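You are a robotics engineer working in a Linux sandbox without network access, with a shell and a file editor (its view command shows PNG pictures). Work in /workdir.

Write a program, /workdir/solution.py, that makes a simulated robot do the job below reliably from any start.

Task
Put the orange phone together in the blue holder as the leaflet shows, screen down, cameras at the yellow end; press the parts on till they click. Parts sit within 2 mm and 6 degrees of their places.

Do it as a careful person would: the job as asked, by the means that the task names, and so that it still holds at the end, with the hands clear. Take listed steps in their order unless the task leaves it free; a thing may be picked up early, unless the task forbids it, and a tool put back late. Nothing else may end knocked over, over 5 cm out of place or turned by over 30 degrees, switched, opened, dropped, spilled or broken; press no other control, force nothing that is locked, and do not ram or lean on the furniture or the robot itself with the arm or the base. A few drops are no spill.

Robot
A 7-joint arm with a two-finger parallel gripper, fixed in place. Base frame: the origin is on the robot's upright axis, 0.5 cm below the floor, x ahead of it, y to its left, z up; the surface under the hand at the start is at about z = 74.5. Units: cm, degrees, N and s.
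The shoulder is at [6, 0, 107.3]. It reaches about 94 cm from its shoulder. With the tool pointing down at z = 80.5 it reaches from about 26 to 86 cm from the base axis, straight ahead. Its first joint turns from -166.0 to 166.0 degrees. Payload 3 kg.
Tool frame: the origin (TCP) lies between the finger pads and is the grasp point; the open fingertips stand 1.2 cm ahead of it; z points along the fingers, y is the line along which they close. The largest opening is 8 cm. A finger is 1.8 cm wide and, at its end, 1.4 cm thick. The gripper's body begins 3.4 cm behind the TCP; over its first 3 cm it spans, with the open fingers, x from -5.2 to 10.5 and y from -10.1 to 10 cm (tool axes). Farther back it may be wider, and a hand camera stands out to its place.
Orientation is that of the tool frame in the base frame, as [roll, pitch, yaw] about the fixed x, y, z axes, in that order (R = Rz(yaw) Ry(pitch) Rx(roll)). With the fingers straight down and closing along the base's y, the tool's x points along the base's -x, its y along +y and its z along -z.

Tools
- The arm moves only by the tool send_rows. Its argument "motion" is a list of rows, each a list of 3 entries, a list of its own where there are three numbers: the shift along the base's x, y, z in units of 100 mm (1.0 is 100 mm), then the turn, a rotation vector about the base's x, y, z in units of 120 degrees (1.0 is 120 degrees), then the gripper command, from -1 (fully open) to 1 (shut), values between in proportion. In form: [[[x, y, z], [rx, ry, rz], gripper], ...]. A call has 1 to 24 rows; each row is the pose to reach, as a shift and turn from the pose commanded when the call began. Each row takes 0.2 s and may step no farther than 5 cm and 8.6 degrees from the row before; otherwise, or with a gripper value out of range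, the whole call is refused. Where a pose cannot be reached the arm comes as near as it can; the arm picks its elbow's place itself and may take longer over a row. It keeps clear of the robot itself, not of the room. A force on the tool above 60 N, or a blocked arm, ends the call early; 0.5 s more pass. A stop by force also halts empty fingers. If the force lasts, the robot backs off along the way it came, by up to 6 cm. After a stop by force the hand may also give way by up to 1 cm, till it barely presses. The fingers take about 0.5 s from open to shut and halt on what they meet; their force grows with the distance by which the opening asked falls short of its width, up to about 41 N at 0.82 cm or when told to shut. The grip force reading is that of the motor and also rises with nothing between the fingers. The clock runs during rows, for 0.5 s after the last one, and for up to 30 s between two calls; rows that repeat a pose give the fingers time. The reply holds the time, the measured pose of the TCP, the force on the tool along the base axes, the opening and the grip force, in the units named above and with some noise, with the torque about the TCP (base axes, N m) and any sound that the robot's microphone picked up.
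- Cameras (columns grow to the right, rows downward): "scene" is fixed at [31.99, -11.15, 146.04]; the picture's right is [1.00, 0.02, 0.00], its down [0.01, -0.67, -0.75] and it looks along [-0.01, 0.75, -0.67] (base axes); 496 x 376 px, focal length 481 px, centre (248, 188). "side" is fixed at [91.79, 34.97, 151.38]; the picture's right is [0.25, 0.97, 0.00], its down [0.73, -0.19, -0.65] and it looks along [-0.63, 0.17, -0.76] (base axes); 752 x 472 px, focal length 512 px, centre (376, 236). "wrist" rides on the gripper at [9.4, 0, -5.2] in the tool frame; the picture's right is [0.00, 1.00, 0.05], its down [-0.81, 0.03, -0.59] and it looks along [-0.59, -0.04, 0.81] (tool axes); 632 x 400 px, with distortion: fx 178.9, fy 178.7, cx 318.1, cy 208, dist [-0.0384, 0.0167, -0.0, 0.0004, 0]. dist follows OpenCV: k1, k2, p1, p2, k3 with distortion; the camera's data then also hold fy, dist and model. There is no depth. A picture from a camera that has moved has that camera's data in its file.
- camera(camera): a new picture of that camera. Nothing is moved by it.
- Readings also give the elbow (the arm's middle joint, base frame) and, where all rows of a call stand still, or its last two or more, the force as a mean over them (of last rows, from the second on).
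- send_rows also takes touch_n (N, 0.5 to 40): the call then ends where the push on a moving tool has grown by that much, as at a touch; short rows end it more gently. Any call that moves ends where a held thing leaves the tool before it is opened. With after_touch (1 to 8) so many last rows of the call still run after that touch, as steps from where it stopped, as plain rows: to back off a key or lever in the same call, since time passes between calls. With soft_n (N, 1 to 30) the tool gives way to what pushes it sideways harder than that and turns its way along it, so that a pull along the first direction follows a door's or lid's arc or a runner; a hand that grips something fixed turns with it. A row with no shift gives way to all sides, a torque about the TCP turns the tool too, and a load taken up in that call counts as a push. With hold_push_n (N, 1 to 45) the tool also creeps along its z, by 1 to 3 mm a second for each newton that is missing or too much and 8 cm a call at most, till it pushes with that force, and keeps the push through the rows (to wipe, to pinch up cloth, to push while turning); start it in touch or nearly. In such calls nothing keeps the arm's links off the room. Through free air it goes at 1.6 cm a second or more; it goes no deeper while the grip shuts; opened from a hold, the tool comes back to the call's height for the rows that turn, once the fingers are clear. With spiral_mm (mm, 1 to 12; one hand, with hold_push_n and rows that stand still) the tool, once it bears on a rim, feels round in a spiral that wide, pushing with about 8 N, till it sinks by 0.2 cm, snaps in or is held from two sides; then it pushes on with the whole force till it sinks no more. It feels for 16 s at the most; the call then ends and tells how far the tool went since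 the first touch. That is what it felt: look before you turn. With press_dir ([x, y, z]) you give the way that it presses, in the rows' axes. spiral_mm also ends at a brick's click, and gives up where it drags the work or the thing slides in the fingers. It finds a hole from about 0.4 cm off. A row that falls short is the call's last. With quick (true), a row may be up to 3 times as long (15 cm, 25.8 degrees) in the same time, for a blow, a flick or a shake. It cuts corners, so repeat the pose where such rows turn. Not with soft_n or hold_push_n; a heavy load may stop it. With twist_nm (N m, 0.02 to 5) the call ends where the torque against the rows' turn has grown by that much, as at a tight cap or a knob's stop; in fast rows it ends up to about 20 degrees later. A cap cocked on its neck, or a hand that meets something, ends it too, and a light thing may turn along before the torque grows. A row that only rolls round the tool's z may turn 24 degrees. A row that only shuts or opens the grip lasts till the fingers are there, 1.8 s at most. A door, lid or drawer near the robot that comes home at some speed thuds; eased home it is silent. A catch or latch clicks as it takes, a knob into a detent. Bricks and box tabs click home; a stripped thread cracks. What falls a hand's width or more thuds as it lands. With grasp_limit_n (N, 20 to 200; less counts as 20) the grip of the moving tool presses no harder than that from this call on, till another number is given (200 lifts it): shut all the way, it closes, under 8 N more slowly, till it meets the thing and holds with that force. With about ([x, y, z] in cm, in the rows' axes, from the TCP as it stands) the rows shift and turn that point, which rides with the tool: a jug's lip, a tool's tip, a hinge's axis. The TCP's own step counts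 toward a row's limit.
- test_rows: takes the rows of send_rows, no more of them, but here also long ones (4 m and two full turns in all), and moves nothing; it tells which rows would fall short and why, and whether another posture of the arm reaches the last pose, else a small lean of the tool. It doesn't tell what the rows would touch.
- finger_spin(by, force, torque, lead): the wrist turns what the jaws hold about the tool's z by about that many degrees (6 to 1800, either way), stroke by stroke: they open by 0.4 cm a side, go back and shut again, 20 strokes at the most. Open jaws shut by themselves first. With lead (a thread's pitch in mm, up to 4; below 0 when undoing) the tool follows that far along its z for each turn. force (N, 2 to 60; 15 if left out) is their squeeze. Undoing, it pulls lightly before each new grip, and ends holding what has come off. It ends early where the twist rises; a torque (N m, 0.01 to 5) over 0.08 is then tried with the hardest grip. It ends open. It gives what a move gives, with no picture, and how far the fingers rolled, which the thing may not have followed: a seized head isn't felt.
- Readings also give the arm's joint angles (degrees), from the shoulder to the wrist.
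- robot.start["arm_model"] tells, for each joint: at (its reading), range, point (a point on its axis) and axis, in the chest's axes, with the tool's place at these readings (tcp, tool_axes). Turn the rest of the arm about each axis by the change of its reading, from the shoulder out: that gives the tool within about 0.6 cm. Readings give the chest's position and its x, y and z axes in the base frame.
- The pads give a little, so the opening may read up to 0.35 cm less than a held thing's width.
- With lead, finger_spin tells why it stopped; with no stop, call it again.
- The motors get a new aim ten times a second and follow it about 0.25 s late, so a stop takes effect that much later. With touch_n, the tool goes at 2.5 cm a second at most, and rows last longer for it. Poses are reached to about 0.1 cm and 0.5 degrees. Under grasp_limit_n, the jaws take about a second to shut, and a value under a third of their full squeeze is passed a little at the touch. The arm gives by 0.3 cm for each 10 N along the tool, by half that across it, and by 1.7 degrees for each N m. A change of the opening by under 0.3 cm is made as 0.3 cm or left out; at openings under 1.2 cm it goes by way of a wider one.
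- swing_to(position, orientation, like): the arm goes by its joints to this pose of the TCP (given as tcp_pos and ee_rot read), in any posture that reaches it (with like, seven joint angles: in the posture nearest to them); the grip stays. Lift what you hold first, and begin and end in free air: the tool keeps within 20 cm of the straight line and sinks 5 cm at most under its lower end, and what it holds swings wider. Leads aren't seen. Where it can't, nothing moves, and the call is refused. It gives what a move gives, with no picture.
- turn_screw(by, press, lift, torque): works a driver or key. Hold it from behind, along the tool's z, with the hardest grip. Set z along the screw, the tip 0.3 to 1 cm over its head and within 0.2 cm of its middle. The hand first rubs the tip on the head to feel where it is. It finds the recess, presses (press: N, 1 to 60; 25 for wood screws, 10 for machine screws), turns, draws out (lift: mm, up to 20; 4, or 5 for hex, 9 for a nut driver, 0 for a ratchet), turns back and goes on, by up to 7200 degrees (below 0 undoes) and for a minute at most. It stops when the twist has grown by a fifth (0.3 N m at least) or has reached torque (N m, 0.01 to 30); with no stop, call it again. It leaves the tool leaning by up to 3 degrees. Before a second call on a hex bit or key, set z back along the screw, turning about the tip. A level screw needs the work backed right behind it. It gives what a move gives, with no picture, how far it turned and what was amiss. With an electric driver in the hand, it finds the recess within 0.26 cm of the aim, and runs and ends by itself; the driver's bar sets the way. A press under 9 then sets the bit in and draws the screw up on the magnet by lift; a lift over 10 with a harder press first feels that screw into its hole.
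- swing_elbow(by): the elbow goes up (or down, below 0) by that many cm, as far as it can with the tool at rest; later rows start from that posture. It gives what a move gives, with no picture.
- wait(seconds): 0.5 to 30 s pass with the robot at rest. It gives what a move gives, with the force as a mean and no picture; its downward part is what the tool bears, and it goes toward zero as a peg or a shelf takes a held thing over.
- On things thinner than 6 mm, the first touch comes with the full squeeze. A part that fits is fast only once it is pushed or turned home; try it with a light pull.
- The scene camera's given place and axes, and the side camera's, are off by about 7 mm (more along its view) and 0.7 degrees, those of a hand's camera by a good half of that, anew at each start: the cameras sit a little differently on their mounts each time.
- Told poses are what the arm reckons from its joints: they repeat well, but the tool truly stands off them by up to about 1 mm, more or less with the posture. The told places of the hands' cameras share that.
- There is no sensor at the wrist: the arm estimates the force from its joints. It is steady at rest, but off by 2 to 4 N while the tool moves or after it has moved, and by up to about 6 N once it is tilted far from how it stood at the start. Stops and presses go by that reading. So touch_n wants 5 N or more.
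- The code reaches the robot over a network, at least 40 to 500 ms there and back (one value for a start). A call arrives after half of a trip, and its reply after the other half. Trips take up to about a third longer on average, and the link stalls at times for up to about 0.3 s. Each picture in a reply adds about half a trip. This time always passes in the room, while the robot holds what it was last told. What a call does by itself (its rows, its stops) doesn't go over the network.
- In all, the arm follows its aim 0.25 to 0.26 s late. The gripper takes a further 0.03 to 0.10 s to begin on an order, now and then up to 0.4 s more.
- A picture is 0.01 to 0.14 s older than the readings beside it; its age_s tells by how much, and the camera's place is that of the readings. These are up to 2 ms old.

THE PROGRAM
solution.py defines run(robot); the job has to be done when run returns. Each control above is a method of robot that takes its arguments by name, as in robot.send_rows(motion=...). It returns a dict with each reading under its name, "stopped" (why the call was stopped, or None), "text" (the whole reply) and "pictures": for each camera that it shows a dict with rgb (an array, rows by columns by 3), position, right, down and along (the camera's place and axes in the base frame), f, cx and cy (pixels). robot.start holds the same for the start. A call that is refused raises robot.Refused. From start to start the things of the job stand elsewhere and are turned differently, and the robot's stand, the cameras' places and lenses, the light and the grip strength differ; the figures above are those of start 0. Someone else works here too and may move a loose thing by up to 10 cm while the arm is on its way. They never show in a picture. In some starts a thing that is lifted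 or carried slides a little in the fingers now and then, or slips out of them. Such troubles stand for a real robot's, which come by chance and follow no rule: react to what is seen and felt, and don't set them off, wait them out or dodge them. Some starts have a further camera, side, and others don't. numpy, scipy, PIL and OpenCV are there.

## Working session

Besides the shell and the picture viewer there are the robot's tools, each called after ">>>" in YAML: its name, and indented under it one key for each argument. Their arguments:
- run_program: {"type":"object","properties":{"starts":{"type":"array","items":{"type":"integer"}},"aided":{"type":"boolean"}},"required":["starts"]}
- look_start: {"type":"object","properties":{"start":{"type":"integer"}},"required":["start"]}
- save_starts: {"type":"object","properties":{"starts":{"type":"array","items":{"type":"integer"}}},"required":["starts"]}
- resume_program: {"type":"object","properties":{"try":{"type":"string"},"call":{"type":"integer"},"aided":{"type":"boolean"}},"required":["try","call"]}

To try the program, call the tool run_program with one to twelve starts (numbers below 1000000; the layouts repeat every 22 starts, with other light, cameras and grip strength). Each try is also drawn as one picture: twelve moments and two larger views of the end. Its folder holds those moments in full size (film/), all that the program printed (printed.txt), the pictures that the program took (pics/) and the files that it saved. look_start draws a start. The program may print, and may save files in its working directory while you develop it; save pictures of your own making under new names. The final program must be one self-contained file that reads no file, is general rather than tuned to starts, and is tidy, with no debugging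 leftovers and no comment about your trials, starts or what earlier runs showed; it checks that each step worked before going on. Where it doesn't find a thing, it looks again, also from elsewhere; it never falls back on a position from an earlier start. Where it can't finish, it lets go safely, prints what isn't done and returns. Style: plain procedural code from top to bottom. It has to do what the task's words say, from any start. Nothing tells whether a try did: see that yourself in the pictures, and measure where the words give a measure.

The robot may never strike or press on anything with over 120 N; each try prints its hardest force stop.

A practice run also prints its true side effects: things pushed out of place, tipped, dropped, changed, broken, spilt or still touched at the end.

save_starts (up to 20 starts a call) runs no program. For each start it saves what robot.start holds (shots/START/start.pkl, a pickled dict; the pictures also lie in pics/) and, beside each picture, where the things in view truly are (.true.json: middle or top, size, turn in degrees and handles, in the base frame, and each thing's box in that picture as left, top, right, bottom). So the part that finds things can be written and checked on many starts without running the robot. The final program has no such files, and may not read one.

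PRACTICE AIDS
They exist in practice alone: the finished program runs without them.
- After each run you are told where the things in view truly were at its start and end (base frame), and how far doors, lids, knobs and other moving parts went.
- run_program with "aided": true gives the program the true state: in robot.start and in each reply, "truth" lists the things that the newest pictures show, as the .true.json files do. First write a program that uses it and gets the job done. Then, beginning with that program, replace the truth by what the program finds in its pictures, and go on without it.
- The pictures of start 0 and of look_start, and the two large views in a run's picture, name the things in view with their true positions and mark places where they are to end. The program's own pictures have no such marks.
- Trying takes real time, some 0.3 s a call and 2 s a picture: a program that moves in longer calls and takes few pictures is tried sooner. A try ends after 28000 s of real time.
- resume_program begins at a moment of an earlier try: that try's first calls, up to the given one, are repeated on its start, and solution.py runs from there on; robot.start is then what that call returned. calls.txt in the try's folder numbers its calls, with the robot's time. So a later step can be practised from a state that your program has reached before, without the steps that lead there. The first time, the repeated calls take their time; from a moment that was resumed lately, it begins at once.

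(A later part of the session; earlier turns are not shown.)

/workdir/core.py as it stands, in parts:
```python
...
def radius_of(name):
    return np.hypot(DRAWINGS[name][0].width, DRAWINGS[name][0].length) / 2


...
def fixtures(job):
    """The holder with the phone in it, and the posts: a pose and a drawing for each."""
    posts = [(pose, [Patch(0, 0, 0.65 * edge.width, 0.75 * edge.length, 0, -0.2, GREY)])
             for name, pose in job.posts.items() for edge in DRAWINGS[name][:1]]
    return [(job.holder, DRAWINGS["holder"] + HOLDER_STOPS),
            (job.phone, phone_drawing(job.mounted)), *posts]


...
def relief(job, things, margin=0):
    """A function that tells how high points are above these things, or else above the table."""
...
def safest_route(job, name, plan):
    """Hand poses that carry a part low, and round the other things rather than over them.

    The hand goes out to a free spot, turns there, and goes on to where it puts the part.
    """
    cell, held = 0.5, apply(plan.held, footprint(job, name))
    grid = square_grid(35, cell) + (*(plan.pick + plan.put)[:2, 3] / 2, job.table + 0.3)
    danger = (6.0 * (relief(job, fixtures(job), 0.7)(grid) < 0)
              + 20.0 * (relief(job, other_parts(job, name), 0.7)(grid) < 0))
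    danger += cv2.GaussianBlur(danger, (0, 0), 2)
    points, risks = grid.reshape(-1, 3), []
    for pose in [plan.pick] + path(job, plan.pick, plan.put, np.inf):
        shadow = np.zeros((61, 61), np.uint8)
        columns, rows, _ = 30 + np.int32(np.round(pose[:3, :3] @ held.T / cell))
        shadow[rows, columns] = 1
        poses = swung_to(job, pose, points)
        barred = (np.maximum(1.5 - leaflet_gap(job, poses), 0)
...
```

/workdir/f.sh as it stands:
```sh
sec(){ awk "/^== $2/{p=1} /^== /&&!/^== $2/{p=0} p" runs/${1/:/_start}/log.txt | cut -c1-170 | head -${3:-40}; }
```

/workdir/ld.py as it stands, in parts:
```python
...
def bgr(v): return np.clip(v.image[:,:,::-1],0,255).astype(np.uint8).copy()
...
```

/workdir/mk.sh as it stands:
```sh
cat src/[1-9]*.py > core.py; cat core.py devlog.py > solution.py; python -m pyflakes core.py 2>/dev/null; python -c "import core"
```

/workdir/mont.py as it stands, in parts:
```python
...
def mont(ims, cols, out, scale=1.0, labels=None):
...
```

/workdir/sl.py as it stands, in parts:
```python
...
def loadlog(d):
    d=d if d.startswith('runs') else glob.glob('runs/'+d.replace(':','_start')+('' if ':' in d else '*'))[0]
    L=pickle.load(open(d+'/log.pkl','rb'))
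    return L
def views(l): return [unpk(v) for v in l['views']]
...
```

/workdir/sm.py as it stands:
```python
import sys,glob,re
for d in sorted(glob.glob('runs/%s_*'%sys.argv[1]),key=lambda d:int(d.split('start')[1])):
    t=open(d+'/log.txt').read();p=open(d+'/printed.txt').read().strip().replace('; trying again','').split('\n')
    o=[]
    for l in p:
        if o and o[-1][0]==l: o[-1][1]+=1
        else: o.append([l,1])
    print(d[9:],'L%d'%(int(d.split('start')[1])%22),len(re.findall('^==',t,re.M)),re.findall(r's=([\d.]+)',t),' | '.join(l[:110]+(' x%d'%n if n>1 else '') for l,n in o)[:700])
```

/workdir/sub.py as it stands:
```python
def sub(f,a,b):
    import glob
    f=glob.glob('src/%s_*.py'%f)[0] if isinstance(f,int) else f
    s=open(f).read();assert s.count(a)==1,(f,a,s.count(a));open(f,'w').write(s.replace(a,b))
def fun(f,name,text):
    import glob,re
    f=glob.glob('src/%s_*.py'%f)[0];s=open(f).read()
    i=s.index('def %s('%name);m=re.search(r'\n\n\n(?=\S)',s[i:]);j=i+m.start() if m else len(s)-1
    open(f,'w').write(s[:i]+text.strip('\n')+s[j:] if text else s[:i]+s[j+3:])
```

View /workdir/v/a.png

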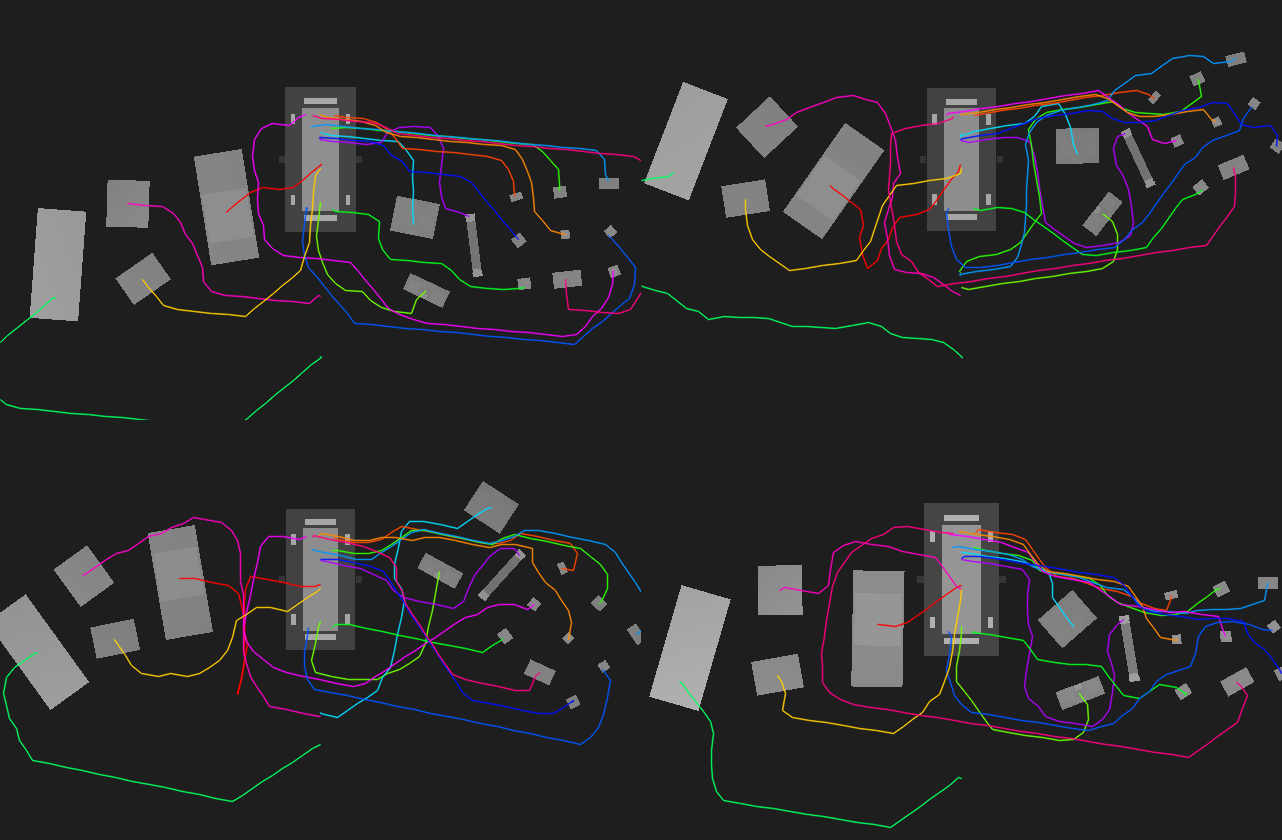

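```bash
cd /workdir && python - <<'E'
from sub import *
sub(7,'''    danger = (6.0 * (relief(job, fixtures(job), 0.7)(grid) < 0)
              + 20.0 * (relief''','''    danger = (2.5 / radius_of(name) * (relief(job, fixtures(job), 0.7)(grid) < 0)
              + 8 * (relief''')
E
sh mk.sh; python t12.py 20 6 10 12 | tail -0
```

```text
Exception ignored on flushing sys.stdout:
BrokenPipeError: [Errno 32] Broken pipe
```

View /workdir/v/a.png

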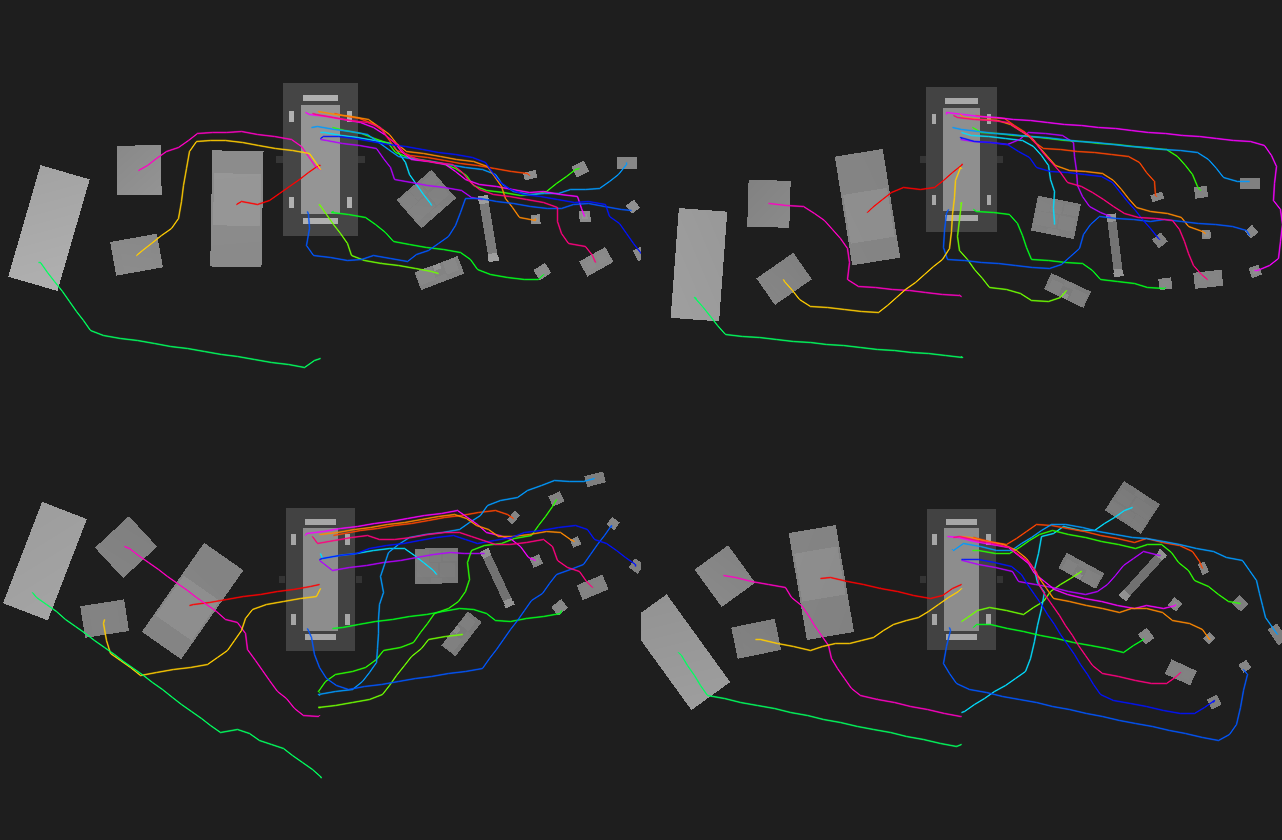

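>>> run_program:
  starts: [0,8,9,11,13,15,3,21]
  aided: true

```text
start 0: the program ran to its end; ended at 1008 s after 723 calls; force stops 0; side effects: none; picture: runs/025_start0/film.png
truly, at the start (base frame, cm): screen frame middle [27.0, 75.8, 76.6], turned 157.0 degrees; orange flex strip middle [51.2, 50.2, 76.4], turned -69.0 degrees; green main board middle [53.8, 58.1, 76.2], turned 125.0 degrees; blue charge board middle [44.7, 54.4, 76.4], turned 123.0 degrees; black earpiece middle [58.2, 47.9, 76.3], turned -71.0 degrees; silver memory module middle [48.0, 43.3, 76.2], turned 104.0 degrees; copper heat spreader middle [62.0, 37.6, 76.2], turned 129.0 degrees; large black camera middle [55.1, 40.1, 76.4], turned -81.0 degrees; small gold camera middle [52.8, 45.0, 76.4], turned 104.0 degrees; round vibration motor middle [56.9, 35.3, 76.3], turned -69.0 degrees; white loudspeaker middle [60.6, 42.1, 76.3], turned -63.0 degrees; yellow-edged battery middle [16.3, 82.6, 76.5], turned 158.0 degrees; charging coil middle [13.9, 73.4, 76.4], turned -13.0 degrees; orange back shell middle [5.0, 79.5, 76.6], turned 176.0 degrees; lens cover middle [49.6, 37.8, 76.3], turned 98.0 degrees; round fingerprint reader middle [51.5, 33.2, 76.3], turned -69.0 degrees
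truly, at the end (base frame, cm): screen frame middle [36.2, 66.1, 77.3], turned -37.0 degrees; orange flex strip middle [35.5, 65.1, 77.6], turned -36.0 degrees; green main board middle [38.9, 69.7, 77.4], turned -37.0 degrees; blue charge board middle [32.8, 61.5, 77.5], turned -37.0 degrees; black earpiece middle [41.0, 69.7, 77.8], turned -38.0 degrees; silver memory module middle [39.7, 68.4, 77.7], turned 143.0 degrees; copper heat spreader middle [37.6, 69.9, 77.7], turned 143.0 degrees; large black camera middle [38.2, 71.8, 77.8], turned -36.0 degrees; small gold camera middle [39.5, 70.8, 77.8], turned 143.0 degrees; round vibration motor middle [31.3, 62.2, 77.7], turned -51.0 degrees; white loudspeaker middle [33.9, 60.3, 77.8], turned -36.0 degrees; yellow-edged battery middle [35.5, 65.1, 77.6], turned -37.0 degrees; charging coil middle [35.5, 65.1, 77.8], turned -37.0 degrees; orange back shell middle [36.2, 66.1, 77.7], turned -37.0 degrees; lens cover middle [38.8, 71.3, 78.5], turned 142.0 degrees; round fingerprint reader middle [37.8, 68.2, 78.4], turned -49.0 degrees

start 8: the program ran to its end; ended at 1246 s after 699 calls; force stops 0; side effects: none; picture: runs/025_start8/film.png
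truly, at the start (base frame, cm): screen frame middle [23.1, 64.9, 76.6], turned 101.0 degrees; orange flex strip middle [53.1, 43.4, 76.7], turned -59.0 degrees; green main board middle [53.9, 51.0, 76.5], turned -47.0 degrees; blue charge board middle [45.9, 46.2, 76.6], turned 109.0 degrees; black earpiece middle [60.5, 41.9, 76.6], turned -59.0 degrees; silver memory module middle [63.3, 37.6, 76.5], turned -56.0 degrees; copper heat spreader middle [66.3, 32.9, 76.5], turned -77.0 degrees; large black camera middle [55.7, 39.0, 76.6], turned -59.0 degrees; small gold camera middle [56.6, 27.0, 76.6], turned 110.0 degrees; round vibration motor middle [61.1, 30.2, 76.6], turned 121.0 degrees; white loudspeaker middle [51.0, 36.1, 76.6], turned -59.0 degrees; yellow-edged battery middle [25.8, 74.1, 76.5], turned 87.0 degrees; charging coil middle [17.4, 71.2, 76.4], turned -83.0 degrees; orange back shell middle [18.0, 81.8, 76.5], turned 93.0 degrees; lens cover middle [54.1, 31.4, 76.6], turned -31.0 degrees; round fingerprint reader middle [58.5, 34.3, 76.6], turned 110.0 degrees
truly, at the end (base frame, cm): screen frame middle [39.3, 58.4, 77.1], turned -47.0 degrees; orange flex strip middle [38.5, 57.7, 77.5], turned -47.0 degrees; green main board middle [42.2, 61.1, 77.3], turned -47.0 degrees; blue charge board middle [35.6, 55.0, 77.4], turned -47.0 degrees; silver memory module middle [42.7, 59.8, 77.5], turned -47.0 degrees; copper heat spreader middle [41.1, 61.5, 77.5], turned -47.0 degrees; white loudspeaker middle [36.4, 53.8, 77.6], turned -47.0 degrees; yellow-edged battery middle [38.5, 57.7, 77.4], turned -47.0 degrees; charging coil middle [38.5, 57.7, 77.6], turned -47.0 degrees; orange back shell middle [18.0, 81.8, 76.5], turned 93.0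 degrees; lens cover middle [54.1, 31.4, 76.6], turned -31.0 degrees; round fingerprint reader middle [58.5, 34.3, 76.6], turned 110.0 degrees; housing parts rest middle [22.0, 72.7, 75.8], turned -72.0 degrees
small camera: it did not click; trying again
back shell: it is out of reach; trying again
back shell: it is out of reach; trying again
back shell: it is out of reach; trying again
back shell: it is out of reach; trying again
back shell: it is out of reach; trying again
back shell: it is out of reach; trying again
back shell: it is out of reach; trying again
back shell: it is out of reach; trying again
back shell: it is out of reach; trying again
back shell: it is out of reach; trying again
back shell: it is out of reach; trying again
back shell: it is out of reach; trying again
Not done: the back shell could not be put in. Missing: back shell, fingerprint reader, lens cover

start 9: the program ran to its end; ended at 1055 s after 731 calls; force stops 0; side effects: none; picture: runs/025_start9/film.png
truly, at the start (base frame, cm): screen frame middle [15.0, 69.7, 75.6], turned 138.0 degrees; orange flex strip middle [43.8, 57.9, 75.4], turned -40.0 degrees; green main board middle [42.1, 65.3, 75.2], turned 144.0 degrees; blue charge board middle [36.6, 59.1, 75.3], turned 144.0 degrees; black earpiece middle [51.3, 58.7, 75.3], turned -40.0 degrees; silver memory module middle [44.5, 50.6, 75.2], turned 131.0 degrees; copper heat spreader middle [59.6, 51.8, 75.2], turned -40.0 degrees; large black camera middle [47.8, 54.6, 75.4], turned -40.0 degrees; small gold camera middle [52.0, 51.1, 75.4], turned -40.0 degrees; round vibration motor middle [56.1, 47.4, 75.3], turned -11.0 degrees; white loudspeaker middle [55.4, 54.8, 75.3], turned 145.0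 degrees; yellow-edged battery middle [9.7, 78.3, 75.5], turned -33.0 degrees; charging coil middle [3.7, 70.7, 75.4], turned 146.0 degrees; orange back shell middle [-1.8, 82.1, 75.5], turned -24.0 degrees; lens cover middle [48.7, 46.7, 75.3], turned 122.0 degrees; round fingerprint reader middle [52.6, 43.2, 75.2], turned 146.0 degrees
truly, at the end (base frame, cm): screen frame middle [30.5, 70.7, 76.2], turned -38.0 degrees; orange flex strip middle [29.8, 69.7, 76.6], turned -38.0 degrees; green main board middle [33.3, 74.2, 76.4], turned -38.0 degrees; blue charge board middle [27.0, 66.2, 76.5], turned -38.0 degrees; silver memory module middle [34.1, 72.9, 76.7], turned 143.0 degrees; copper heat spreader middle [32.1, 74.6, 76.7], turned -38.0 degrees; large black camera middle [32.7, 76.4, 76.8], turned -38.0 degrees; white loudspeaker middle [28.1, 64.9, 76.8], turned 142.0 degrees; yellow-edged battery middle [29.8, 69.7, 76.6], turned -38.0 degrees; charging coil middle [29.8, 69.7, 76.8], turned 142.0 degrees; orange back shell middle [30.5, 70.7, 76.7], turned -38.0 degrees; lens cover middle [33.3, 75.9, 77.4], turned 143.0 degrees; round fingerprint reader middle [32.2, 72.8, 77.4], turned 151.0 degrees; leaflet middle [51.4, 83.1, 86.0], turned -34.0 degrees; module rest middle [47.5, 54.9, 74.2], turned -40.0 degrees; housing parts rest middle [6.8, 74.8, 74.7], turned -35.0 degrees
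screen frame: it is not in the fingers; trying again
main board: it is not in the fingers; trying again
flex strip: it lies beside its seat; trying again

start 11: the program ran to its end; ended at 837 s after 572 calls; force stops 0; side effects: none; picture: runs/025_start11/film.png
truly, at the start (base frame, cm): screen frame middle [76.1, 10.5, 75.8], turned -63.0 degrees; orange flex strip middle [40.2, 66.8, 75.7], turned -106.0 degrees; green main board middle [42.2, 73.8, 75.5], turned -85.0 degrees; blue charge board middle [32.8, 70.5, 75.6], turned -62.0 degrees; black earpiece middle [45.9, 62.8, 75.6], turned 76.0 degrees; silver memory module middle [47.5, 57.6, 75.5], turned -68.0 degrees; copper heat spreader middle [49.5, 52.3, 75.5], turned 115.0 degrees; large black camera middle [37.4, 49.3, 75.7], turned 126.0 degrees; small gold camera middle [40.0, 60.8, 75.7], turned 104.0 degrees; round vibration motor middle [43.6, 50.8, 75.6], turned -101.0 degrees; white loudspeaker middle [34.7, 59.4, 75.6], turned -75.0 degrees; yellow-edged battery middle [76.0, 22.2, 75.6], turned 146.0 degrees; charging coil middle [66.4, 17.2, 75.6], turned 89.0 degrees; orange back shell middle [67.0, 30.6, 75.7], turned 119.0 degrees; lens cover middle [36.4, 53.9, 75.6], turned 111.0 degrees; round fingerprint reader middle [42.0, 55.9, 75.5], turned 93.0 degrees
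truly, at the end (base frame, cm): screen frame middle [56.7, 39.0, 76.4], turned -59.0 degrees; orange flex strip middle [55.7, 38.4, 76.8], turned -59.0 degrees; green main board middle [60.6, 41.4, 76.6], turned -59.0 degrees; blue charge board middle [51.8, 36.1, 76.7], turned -60.0 degrees; black earpiece middle [62.6, 40.5, 76.9], turned 120.0 degrees; silver memory module middle [60.9, 39.8, 76.9], turned -59.0 degrees; copper heat spreader middle [59.6, 42.1, 76.8], turned 121.0 degrees; large black camera middle [60.8, 43.6, 77.0], turned 122.0 degrees; small gold camera middle [61.6, 42.2, 77.0], turned 31.0 degrees; round vibration motor middle [50.7, 37.4, 76.9], turned -124.0 degrees; white loudspeaker middle [52.4, 34.5, 77.0], turned -59.0 degrees; yellow-edged battery middle [76.3, 18.7, 75.3], turned 143.0 degrees; charging coil middle [66.5, 17.2, 75.6], turned 89.0 degrees; orange back shell middle [67.1, 30.6, 75.7], turned 119.0 degrees; lens cover middle [36.4, 53.9, 75.6], turned 111.0 degrees; round fingerprint reader middle [42.0, 55.9, 75.5], turned 93.0 degrees
battery: it is not in the fingers; trying again
Not done: lost. Missing: battery, charging coil, back shell, fingerprint reader, lens cover

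start 13: the program ran to its end; ended at 998 s after 722 calls; force stops 1, the hardest at 74 N; side effects: none; picture: runs/025_start13/film.png
truly, at the start (base frame, cm): screen frame middle [31.8, 69.0, 75.7], turned 11.0 degrees; orange flex strip middle [52.7, 46.4, 75.6], turned -28.0 degrees; green main board middle [50.1, 53.6, 75.4], turned 155.0 degrees; blue charge board middle [45.2, 45.6, 75.5], turned -27.0 degrees; black earpiece middle [59.7, 48.8, 75.5], turned -28.0 degrees; silver memory module middle [64.4, 46.3, 75.4], turned -28.0 degrees; copper heat spreader middle [68.6, 43.7, 75.4], turned 142.0 degrees; large black camera middle [57.2, 44.0, 75.6], turned -28.0 degrees; small gold camera middle [63.9, 34.6, 75.6], turned -38.0 degrees; round vibration motor middle [61.7, 41.4, 75.5], turned -31.0 degrees; white loudspeaker middle [55.2, 39.4, 75.5], turned 146.0 degrees; yellow-edged battery middle [23.4, 78.4, 75.6], turned -25.0 degrees; charging coil middle [19.8, 69.4, 75.5], turned -40.0 degrees; orange back shell middle [11.4, 76.1, 75.6], turned -13.0 degrees; lens cover middle [59.1, 36.8, 75.5], turned -44.0 degrees; round fingerprint reader middle [66.4, 39.2, 75.5], turned 126.0 degrees
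truly, at the end (base frame, cm): screen frame middle [42.1, 62.9, 76.3], turned -49.0 degrees; orange flex strip middle [41.2, 62.1, 76.6], turned -49.0 degrees; green main board middle [45.4, 65.7, 76.5], turned -50.0 degrees; blue charge board middle [38.0, 59.3, 76.6], turned -50.0 degrees; black earpiece middle [47.5, 65.2, 76.8], turned -51.0 degrees; silver memory module middle [46.0, 64.3, 76.7], turned 130.0 degrees; copper heat spreader middle [44.3, 66.2, 76.7], turned -49.0 degrees; large black camera middle [45.2, 67.8, 76.9], turned -50.0 degrees; small gold camera middle [46.3, 66.6, 76.9], turned -50.0 degrees; round vibration motor middle [36.8, 60.3, 76.8], turned -28.0 degrees; white loudspeaker middle [38.8, 57.9, 76.8], turned 131.0 degrees; yellow-edged battery middle [41.3, 62.1, 76.6], turned -49.0 degrees; charging coil middle [41.3, 62.1, 76.8], turned -49.0 degrees; orange back shell middle [42.1, 62.9, 76.7], turned -49.0 degrees; lens cover middle [45.7, 67.2, 77.5], turned -50.0 degrees; round fingerprint reader middle [44.1, 64.5, 77.4], turned 139.0 degrees

start 15: the program ran to its end; ended at 1242 s after 750 calls; force stops 0; side effects: none; picture: runs/025_start15/film.png
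truly, at the start (base frame, cm): screen frame middle [25.8, 69.5, 75.2], turned -29.0 degrees; orange flex strip middle [48.9, 47.9, 75.1], turned -33.0 degrees; green main board middle [46.8, 55.0, 74.9], turned 120.0 degrees; blue charge board middle [41.0, 46.9, 75.0], turned -23.0 degrees; black earpiece middle [56.3, 50.1, 75.0], turned -6.0 degrees; silver memory module middle [61.5, 47.1, 74.9], turned 171.0 degrees; copper heat spreader middle [65.9, 44.0, 74.9], turned 120.0 degrees; large black camera middle [53.3, 45.1, 75.0], turned -33.0 degrees; small gold camera middle [57.8, 42.1, 75.0], turned -33.0 degrees; round vibration motor middle [62.3, 39.2, 74.9], turned -33.0 degrees; white loudspeaker middle [50.1, 40.1, 75.0], turned -33.0 degrees; yellow-edged battery middle [22.2, 80.0, 75.1], turned -44.0 degrees; charging coil middle [17.1, 71.6, 75.0], turned -9.0 degrees; orange back shell middle [11.9, 81.8, 75.2], turned 148.0 degrees; lens cover middle [54.6, 37.5, 74.9], turned 136.0 degrees; round fingerprint reader middle [59.1, 34.3, 74.9], turned -33.0 degrees
truly, at the end (base frame, cm): screen frame middle [42.3, 69.1, 75.8], turned -46.0 degrees; orange flex strip middle [41.5, 68.3, 76.2], turned -46.0 degrees; green main board middle [45.5, 72.2, 76.0], turned -46.0 degrees; blue charge board middle [38.4, 65.3, 76.1], turned -46.0 degrees; silver memory module middle [46.1, 70.8, 76.3], turned 134.0 degrees; copper heat spreader middle [44.3, 72.6, 76.2], turned 134.0 degrees; white loudspeaker middle [39.3, 64.0, 76.3], turned -46.0 degrees; yellow-edged battery middle [41.5, 68.3, 76.2], turned -46.0 degrees; charging coil middle [41.5, 68.3, 76.4], turned -46.0 degrees; orange back shell middle [42.3, 69.1, 76.3], turned -46.0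 degrees; lens cover middle [45.7, 73.7, 77.0], turned 135.0 degrees; round fingerprint reader middle [44.2, 70.9, 77.0], turned -14.0 degrees; leaflet middle [56.4, 87.4, 87.1], turned -62.0 degrees; housing parts rest middle [19.4, 76.1, 74.4], turned -34.0 degrees; module rest middle [52.9, 45.3, 73.9], turned -33.0 degrees

start 3: the program ran to its end; ended at 1019 s after 726 calls; force stops 0; side effects: none; picture: runs/025_start3/film.png
truly, at the start (base frame, cm): screen frame middle [30.6, 70.3, 75.3], turned -66.0 degrees; orange flex strip middle [62.1, 44.2, 75.5], turned 150.0 degrees; green main board middle [60.7, 52.3, 75.3], turned 120.0 degrees; blue charge board middle [54.6, 46.1, 75.4], turned -37.0 degrees; black earpiece middle [70.4, 44.2, 75.4], turned 138.0 degrees; silver memory module middle [74.5, 40.0, 75.3], turned -44.0 degrees; copper heat spreader middle [78.9, 35.8, 75.3], turned 118.0 degrees; large black camera middle [66.3, 40.1, 75.4], turned -46.0 degrees; small gold camera middle [70.2, 27.4, 75.4], turned -68.0 degrees; round vibration motor middle [74.5, 31.6, 75.4], turned -46.0 degrees; white loudspeaker middle [62.3, 36.5, 75.4], turned 135.0 degrees; yellow-edged battery middle [29.5, 79.3, 75.2], turned -59.0 degrees; charging coil middle [21.8, 74.7, 75.1], turned 118.0 degrees; orange back shell middle [20.1, 84.2, 75.3], turned 136.0 degrees; lens cover middle [66.0, 31.5, 75.4], turned -50.0 degrees; round fingerprint reader middle [70.4, 35.8, 75.3], turned -59.0 degrees
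truly, at the end (base frame, cm): screen frame middle [47.4, 60.7, 75.9], turned -51.0 degrees; orange flex strip middle [46.6, 60.1, 76.2], turned 129.0 degrees; green main board middle [50.5, 63.2, 76.0], turned -51.0 degrees; blue charge board middle [43.5, 57.6, 76.1], turned -51.0 degrees; silver memory module middle [50.9, 61.9, 76.3], turned -52.0 degrees; copper heat spreader middle [49.5, 63.7, 76.2], turned -51.0 degrees; large black camera middle [50.3, 65.1, 76.4], turned -51.0 degrees; white loudspeaker middle [44.2, 56.3, 76.3], turned 129.0 degrees; yellow-edged battery middle [46.6, 60.1, 76.2], turned -51.0 degrees; charging coil middle [46.6, 60.1, 76.4], turned 128.0 degrees; orange back shell middle [47.4, 60.7, 76.3], turned -51.0 degrees; lens cover middle [50.7, 64.6, 76.9], turned -52.0 degrees; round fingerprint reader middle [49.2, 62.2, 76.9], turned -46.0 degrees; leaflet middle [65.2, 82.4, 85.7], turned -43.0 degrees; module rest middle [65.9, 40.5, 74.3], turned -46.0 degrees; housing parts rest middle [25.4, 77.1, 74.6], turned -59.0 degrees

start 21: the program ran to its end; ended at 249 s after 152 calls; force stops 0; side effects: none; picture: runs/025_start21/film.png
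truly, at the start (base frame, cm): screen frame middle [40.6, 56.5, 76.4], turned -43.0 degrees; orange flex strip middle [61.0, 28.7, 76.4], turned -60.0 degrees; green main board middle [62.0, 37.6, 76.2], turned 127.0 degrees; blue charge board middle [53.3, 32.0, 76.3], turned -83.0 degrees; black earpiece middle [68.9, 26.9, 76.3], turned 123.0 degrees; silver memory module middle [64.5, 10.2, 76.2], turned 39.0 degrees; copper heat spreader middle [74.7, 16.3, 76.2], turned 97.0 degrees; large black camera middle [70.0, 13.5, 76.3], turned -78.0 degrees; small gold camera middle [66.7, 18.6, 76.3], turned -60.0 degrees; round vibration motor middle [64.2, 23.8, 76.3], turned -69.0 degrees; white loudspeaker middle [58.9, 20.5, 76.3], turned -90.0 degrees; yellow-edged battery middle [44.5, 67.5, 76.3], turned -85.0 degrees; charging coil middle [35.4, 64.0, 76.2], turned -61.0 degrees; orange back shell middle [35.6, 75.5, 76.3], turned 109.0 degrees; lens cover middle [61.1, 15.5, 76.3], turned -44.0 degrees; round fingerprint reader middle [72.0, 21.6, 76.2], turned 137.0 degrees
truly, at the end (base frame, cm): screen frame middle [46.9, 55.4, 76.2], turned -47.0 degrees; orange flex strip middle [61.0, 28.7, 76.4], turned -60.0 degrees; green main board middle [62.0, 37.6, 76.2], turned 127.0 degrees; blue charge board middle [53.3, 32.0, 76.3], turned -83.0 degrees; black earpiece middle [68.9, 26.9, 76.3], turned 123.0 degrees; silver memory module middle [64.5, 10.2, 76.2], turned 39.0 degrees; copper heat spreader middle [74.7, 16.3, 76.2], turned 97.0 degrees; large black camera middle [70.0, 13.5, 76.3], turned -78.0 degrees; small gold camera middle [66.7, 18.6, 76.3], turned -60.0 degrees; round vibration motor middle [64.2, 23.8, 76.3], turned -69.0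 degrees; white loudspeaker middle [58.9, 20.5, 76.3], turned -90.0 degrees; yellow-edged battery middle [44.3, 67.9, 76.3], turned -85.0 degrees; charging coil middle [35.2, 64.4, 76.2], turned -62.0 degrees; orange back shell middle [35.4, 75.9, 76.3], turned 109.0 degrees; lens cover middle [61.1, 15.5, 76.3], turned -44.0 degrees; round fingerprint reader middle [72.0, 21.6, 76.2], turned 137.0 degrees
screen frame: it is not in the fingers; trying again
Not done: lost. Missing: screen frame, charge board, main board, flex strip, earpiece, memory module, heat spreader, large camera, small camera, loudspeaker, vibration motor, battery, charging coil, back shell, fingerprint reader, lens cover
```

```bash
cd /workdir && python sm.py 025
```

```text
start0 L0 16 ['1.0788', '1.0563'] 
start3 L3 16 ['0.9370', '0.9293'] 
start8 L8 14 ['0.9522', '0.9365'] small camera: it did not click | back shell: it is out of reach x12 | Not done: the back shell could not be put in. Missing: back shell, fingerprint reader, lens cover
start9 L9 16 ['1.0680', '1.0696'] screen frame: it is not in the fingers | main board: it is not in the fingers | flex strip: it lies beside its seat
start11 L11 12 ['1.0765', '1.0734'] battery: it is not in the fingers | Not done: lost. Missing: battery, charging coil, back shell, fingerprint reader, lens cover
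start13 L13 16 ['1.0195', '1.0270'] 
start15 L15 16 ['1.0478', '1.0284'] 
start21 L21 1 ['1.0318'] screen frame: it is not in the fingers | Not done: lost. Missing: screen frame, charge board, main board, flex strip, earpiece, memory module, heat spr
```

```bash
cd /workdir && . ./f.sh; sec 025:21 screen 14; sec 025:11 battery 12; grep -h -B3 -A2 "stopped" runs/025_start13/log.txt | cut -c1-170; sec 025:8 "back" 3; python - <<'E'
from sl import *
ims=[]
for r,n in (('025:21','screen'),('025:11','battery')):
    L=loadlog(r);I=[i for i,l in enumerate(L) if l['tag'].startswith('l '+n)]
    ims+=[bgr(v) for v in views(L[I[1]])]
L=loadlog('025:8');ims+=[bgr(v) for v in views(L[-1])]
mont(ims,2,'v/a.png',1)
E
```

```text
== screen frame call 70 t 141.8
  loc 22 0.84 (40.62 56.51 75.95) -43.2 tilt 0.5   T[40.6, 56.5] -43/0 z[76.0, 76.8]
  take 79 off 0.1 0.3 -0.3 open 6.12/6.19 lean 0 wrist -12
  letgo 80 -98.5 -35.9 13.6 [0.4, -0.4, -0.3]
   gf [(6.08, 0.1), (6.08, 0.0)]
  ** 82 screen frame: it is not in the fingers; trying again
  loc 23 0.51 (47.14 55.55 75.55) -49.1 tilt 3.3   T[46.9, 55.4] -47/17 z[74.2, 78.2]
  loc 24 0.53 (47.13 55.52 75.53) -49.1 tilt 3.8   T[46.9, 55.4] -47/17 z[74.2, 78.2]
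  sight 25 0.66 (47.52 55.93 75.15) -49.4
  loc 26 0.46 (47.04 55.39 75.82) -48.9 tilt 2.6   T[46.9, 55.4] -47/17 z[74.2, 78.2]
  loc 27 0.50 (47.05 55.55 75.62) -49.7 tilt 3.6   T[46.9, 55.4] -47/17 z[74.2, 78.2]
  sight 28 0.62 (47.16 55.50 75.10) -49.8
  loc 29 0.51 (47.11 55.52 75.56) -49.5 tilt 3.7   T[46.9, 55.4] -47/17 z[74.2, 78.2]
  loc 30 0.54 (47.10 55.50 75.57) -49.3 tilt 3.8   T[46.9, 55.4] -47/17 z[74.2, 78.2]
== battery call 465 t 697.8
  phone 59 -0.1 0.1 -0.08 share 0.52
  loc 60 0.78 (76.08 22.22 75.36) 145.8 tilt 1.3   T[76.0, 22.2] 146/0 z[75.3, 75.9]
  take 480 off -0.5 -0.3 0.2 open 5.46/5.58 lean 0 wrist 38
  letgo 481 331.0 208.6 28.8 [-1.4, 0.9, -0.1]
   gf [(5.4, 0.0), (5.4, 0.0)]
  ** 483 battery: it is not in the fingers; trying again
  phone 61 0.1 0.2 -0.03 share 0.57
  loc 62 0.38 (73.19 14.31 73.76) -41.1 tilt 0.4   T[76.3, 18.7] 143/12 z[74.3, 76.4]
  sight 63 0.65 (76.68 19.18 74.37) 141.0
  loc 64 0.58 (76.36 18.78 74.76) 143.2 tilt 0.9   T[76.3, 18.7] 143/12 z[74.3, 76.4]
  loc 65 0.57 (76.33 18.78 74.80) 143.5 tilt 0.8   T[76.3, 18.7] 143/12 z[74.3, 76.4]
  letgo 452 -0.2 0.1 4.5 [-1.0, 0.6, -0.9]
   gf [(1.51, 0.2), (1.51, 0.1)]
  touch 457 1.2 lean 0
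    ! 464 ['heard: snap', 'stopped in row 2: the force on the tool passed its limit at '] (46.54 66.38 78.43) -139.6
  push 464  7/2:0.8 14/1:0.5 21/-1:0.3 27/-0:0.1 34/-0:-0.3 40/2:-0.3 1/-1:0.1 | xy 0.3 0.4
== loudspeaker call 465 t 670.8
== back shell call 578 t 1030.2
  phone 65 -0.5 -0.3 -0.02 share 0.47
  loc 66 0.89 (18.09 81.82 75.92) 93.3 tilt 0.9   T[18.0, 81.8] 93/0 z[76.0, 77.1]
```

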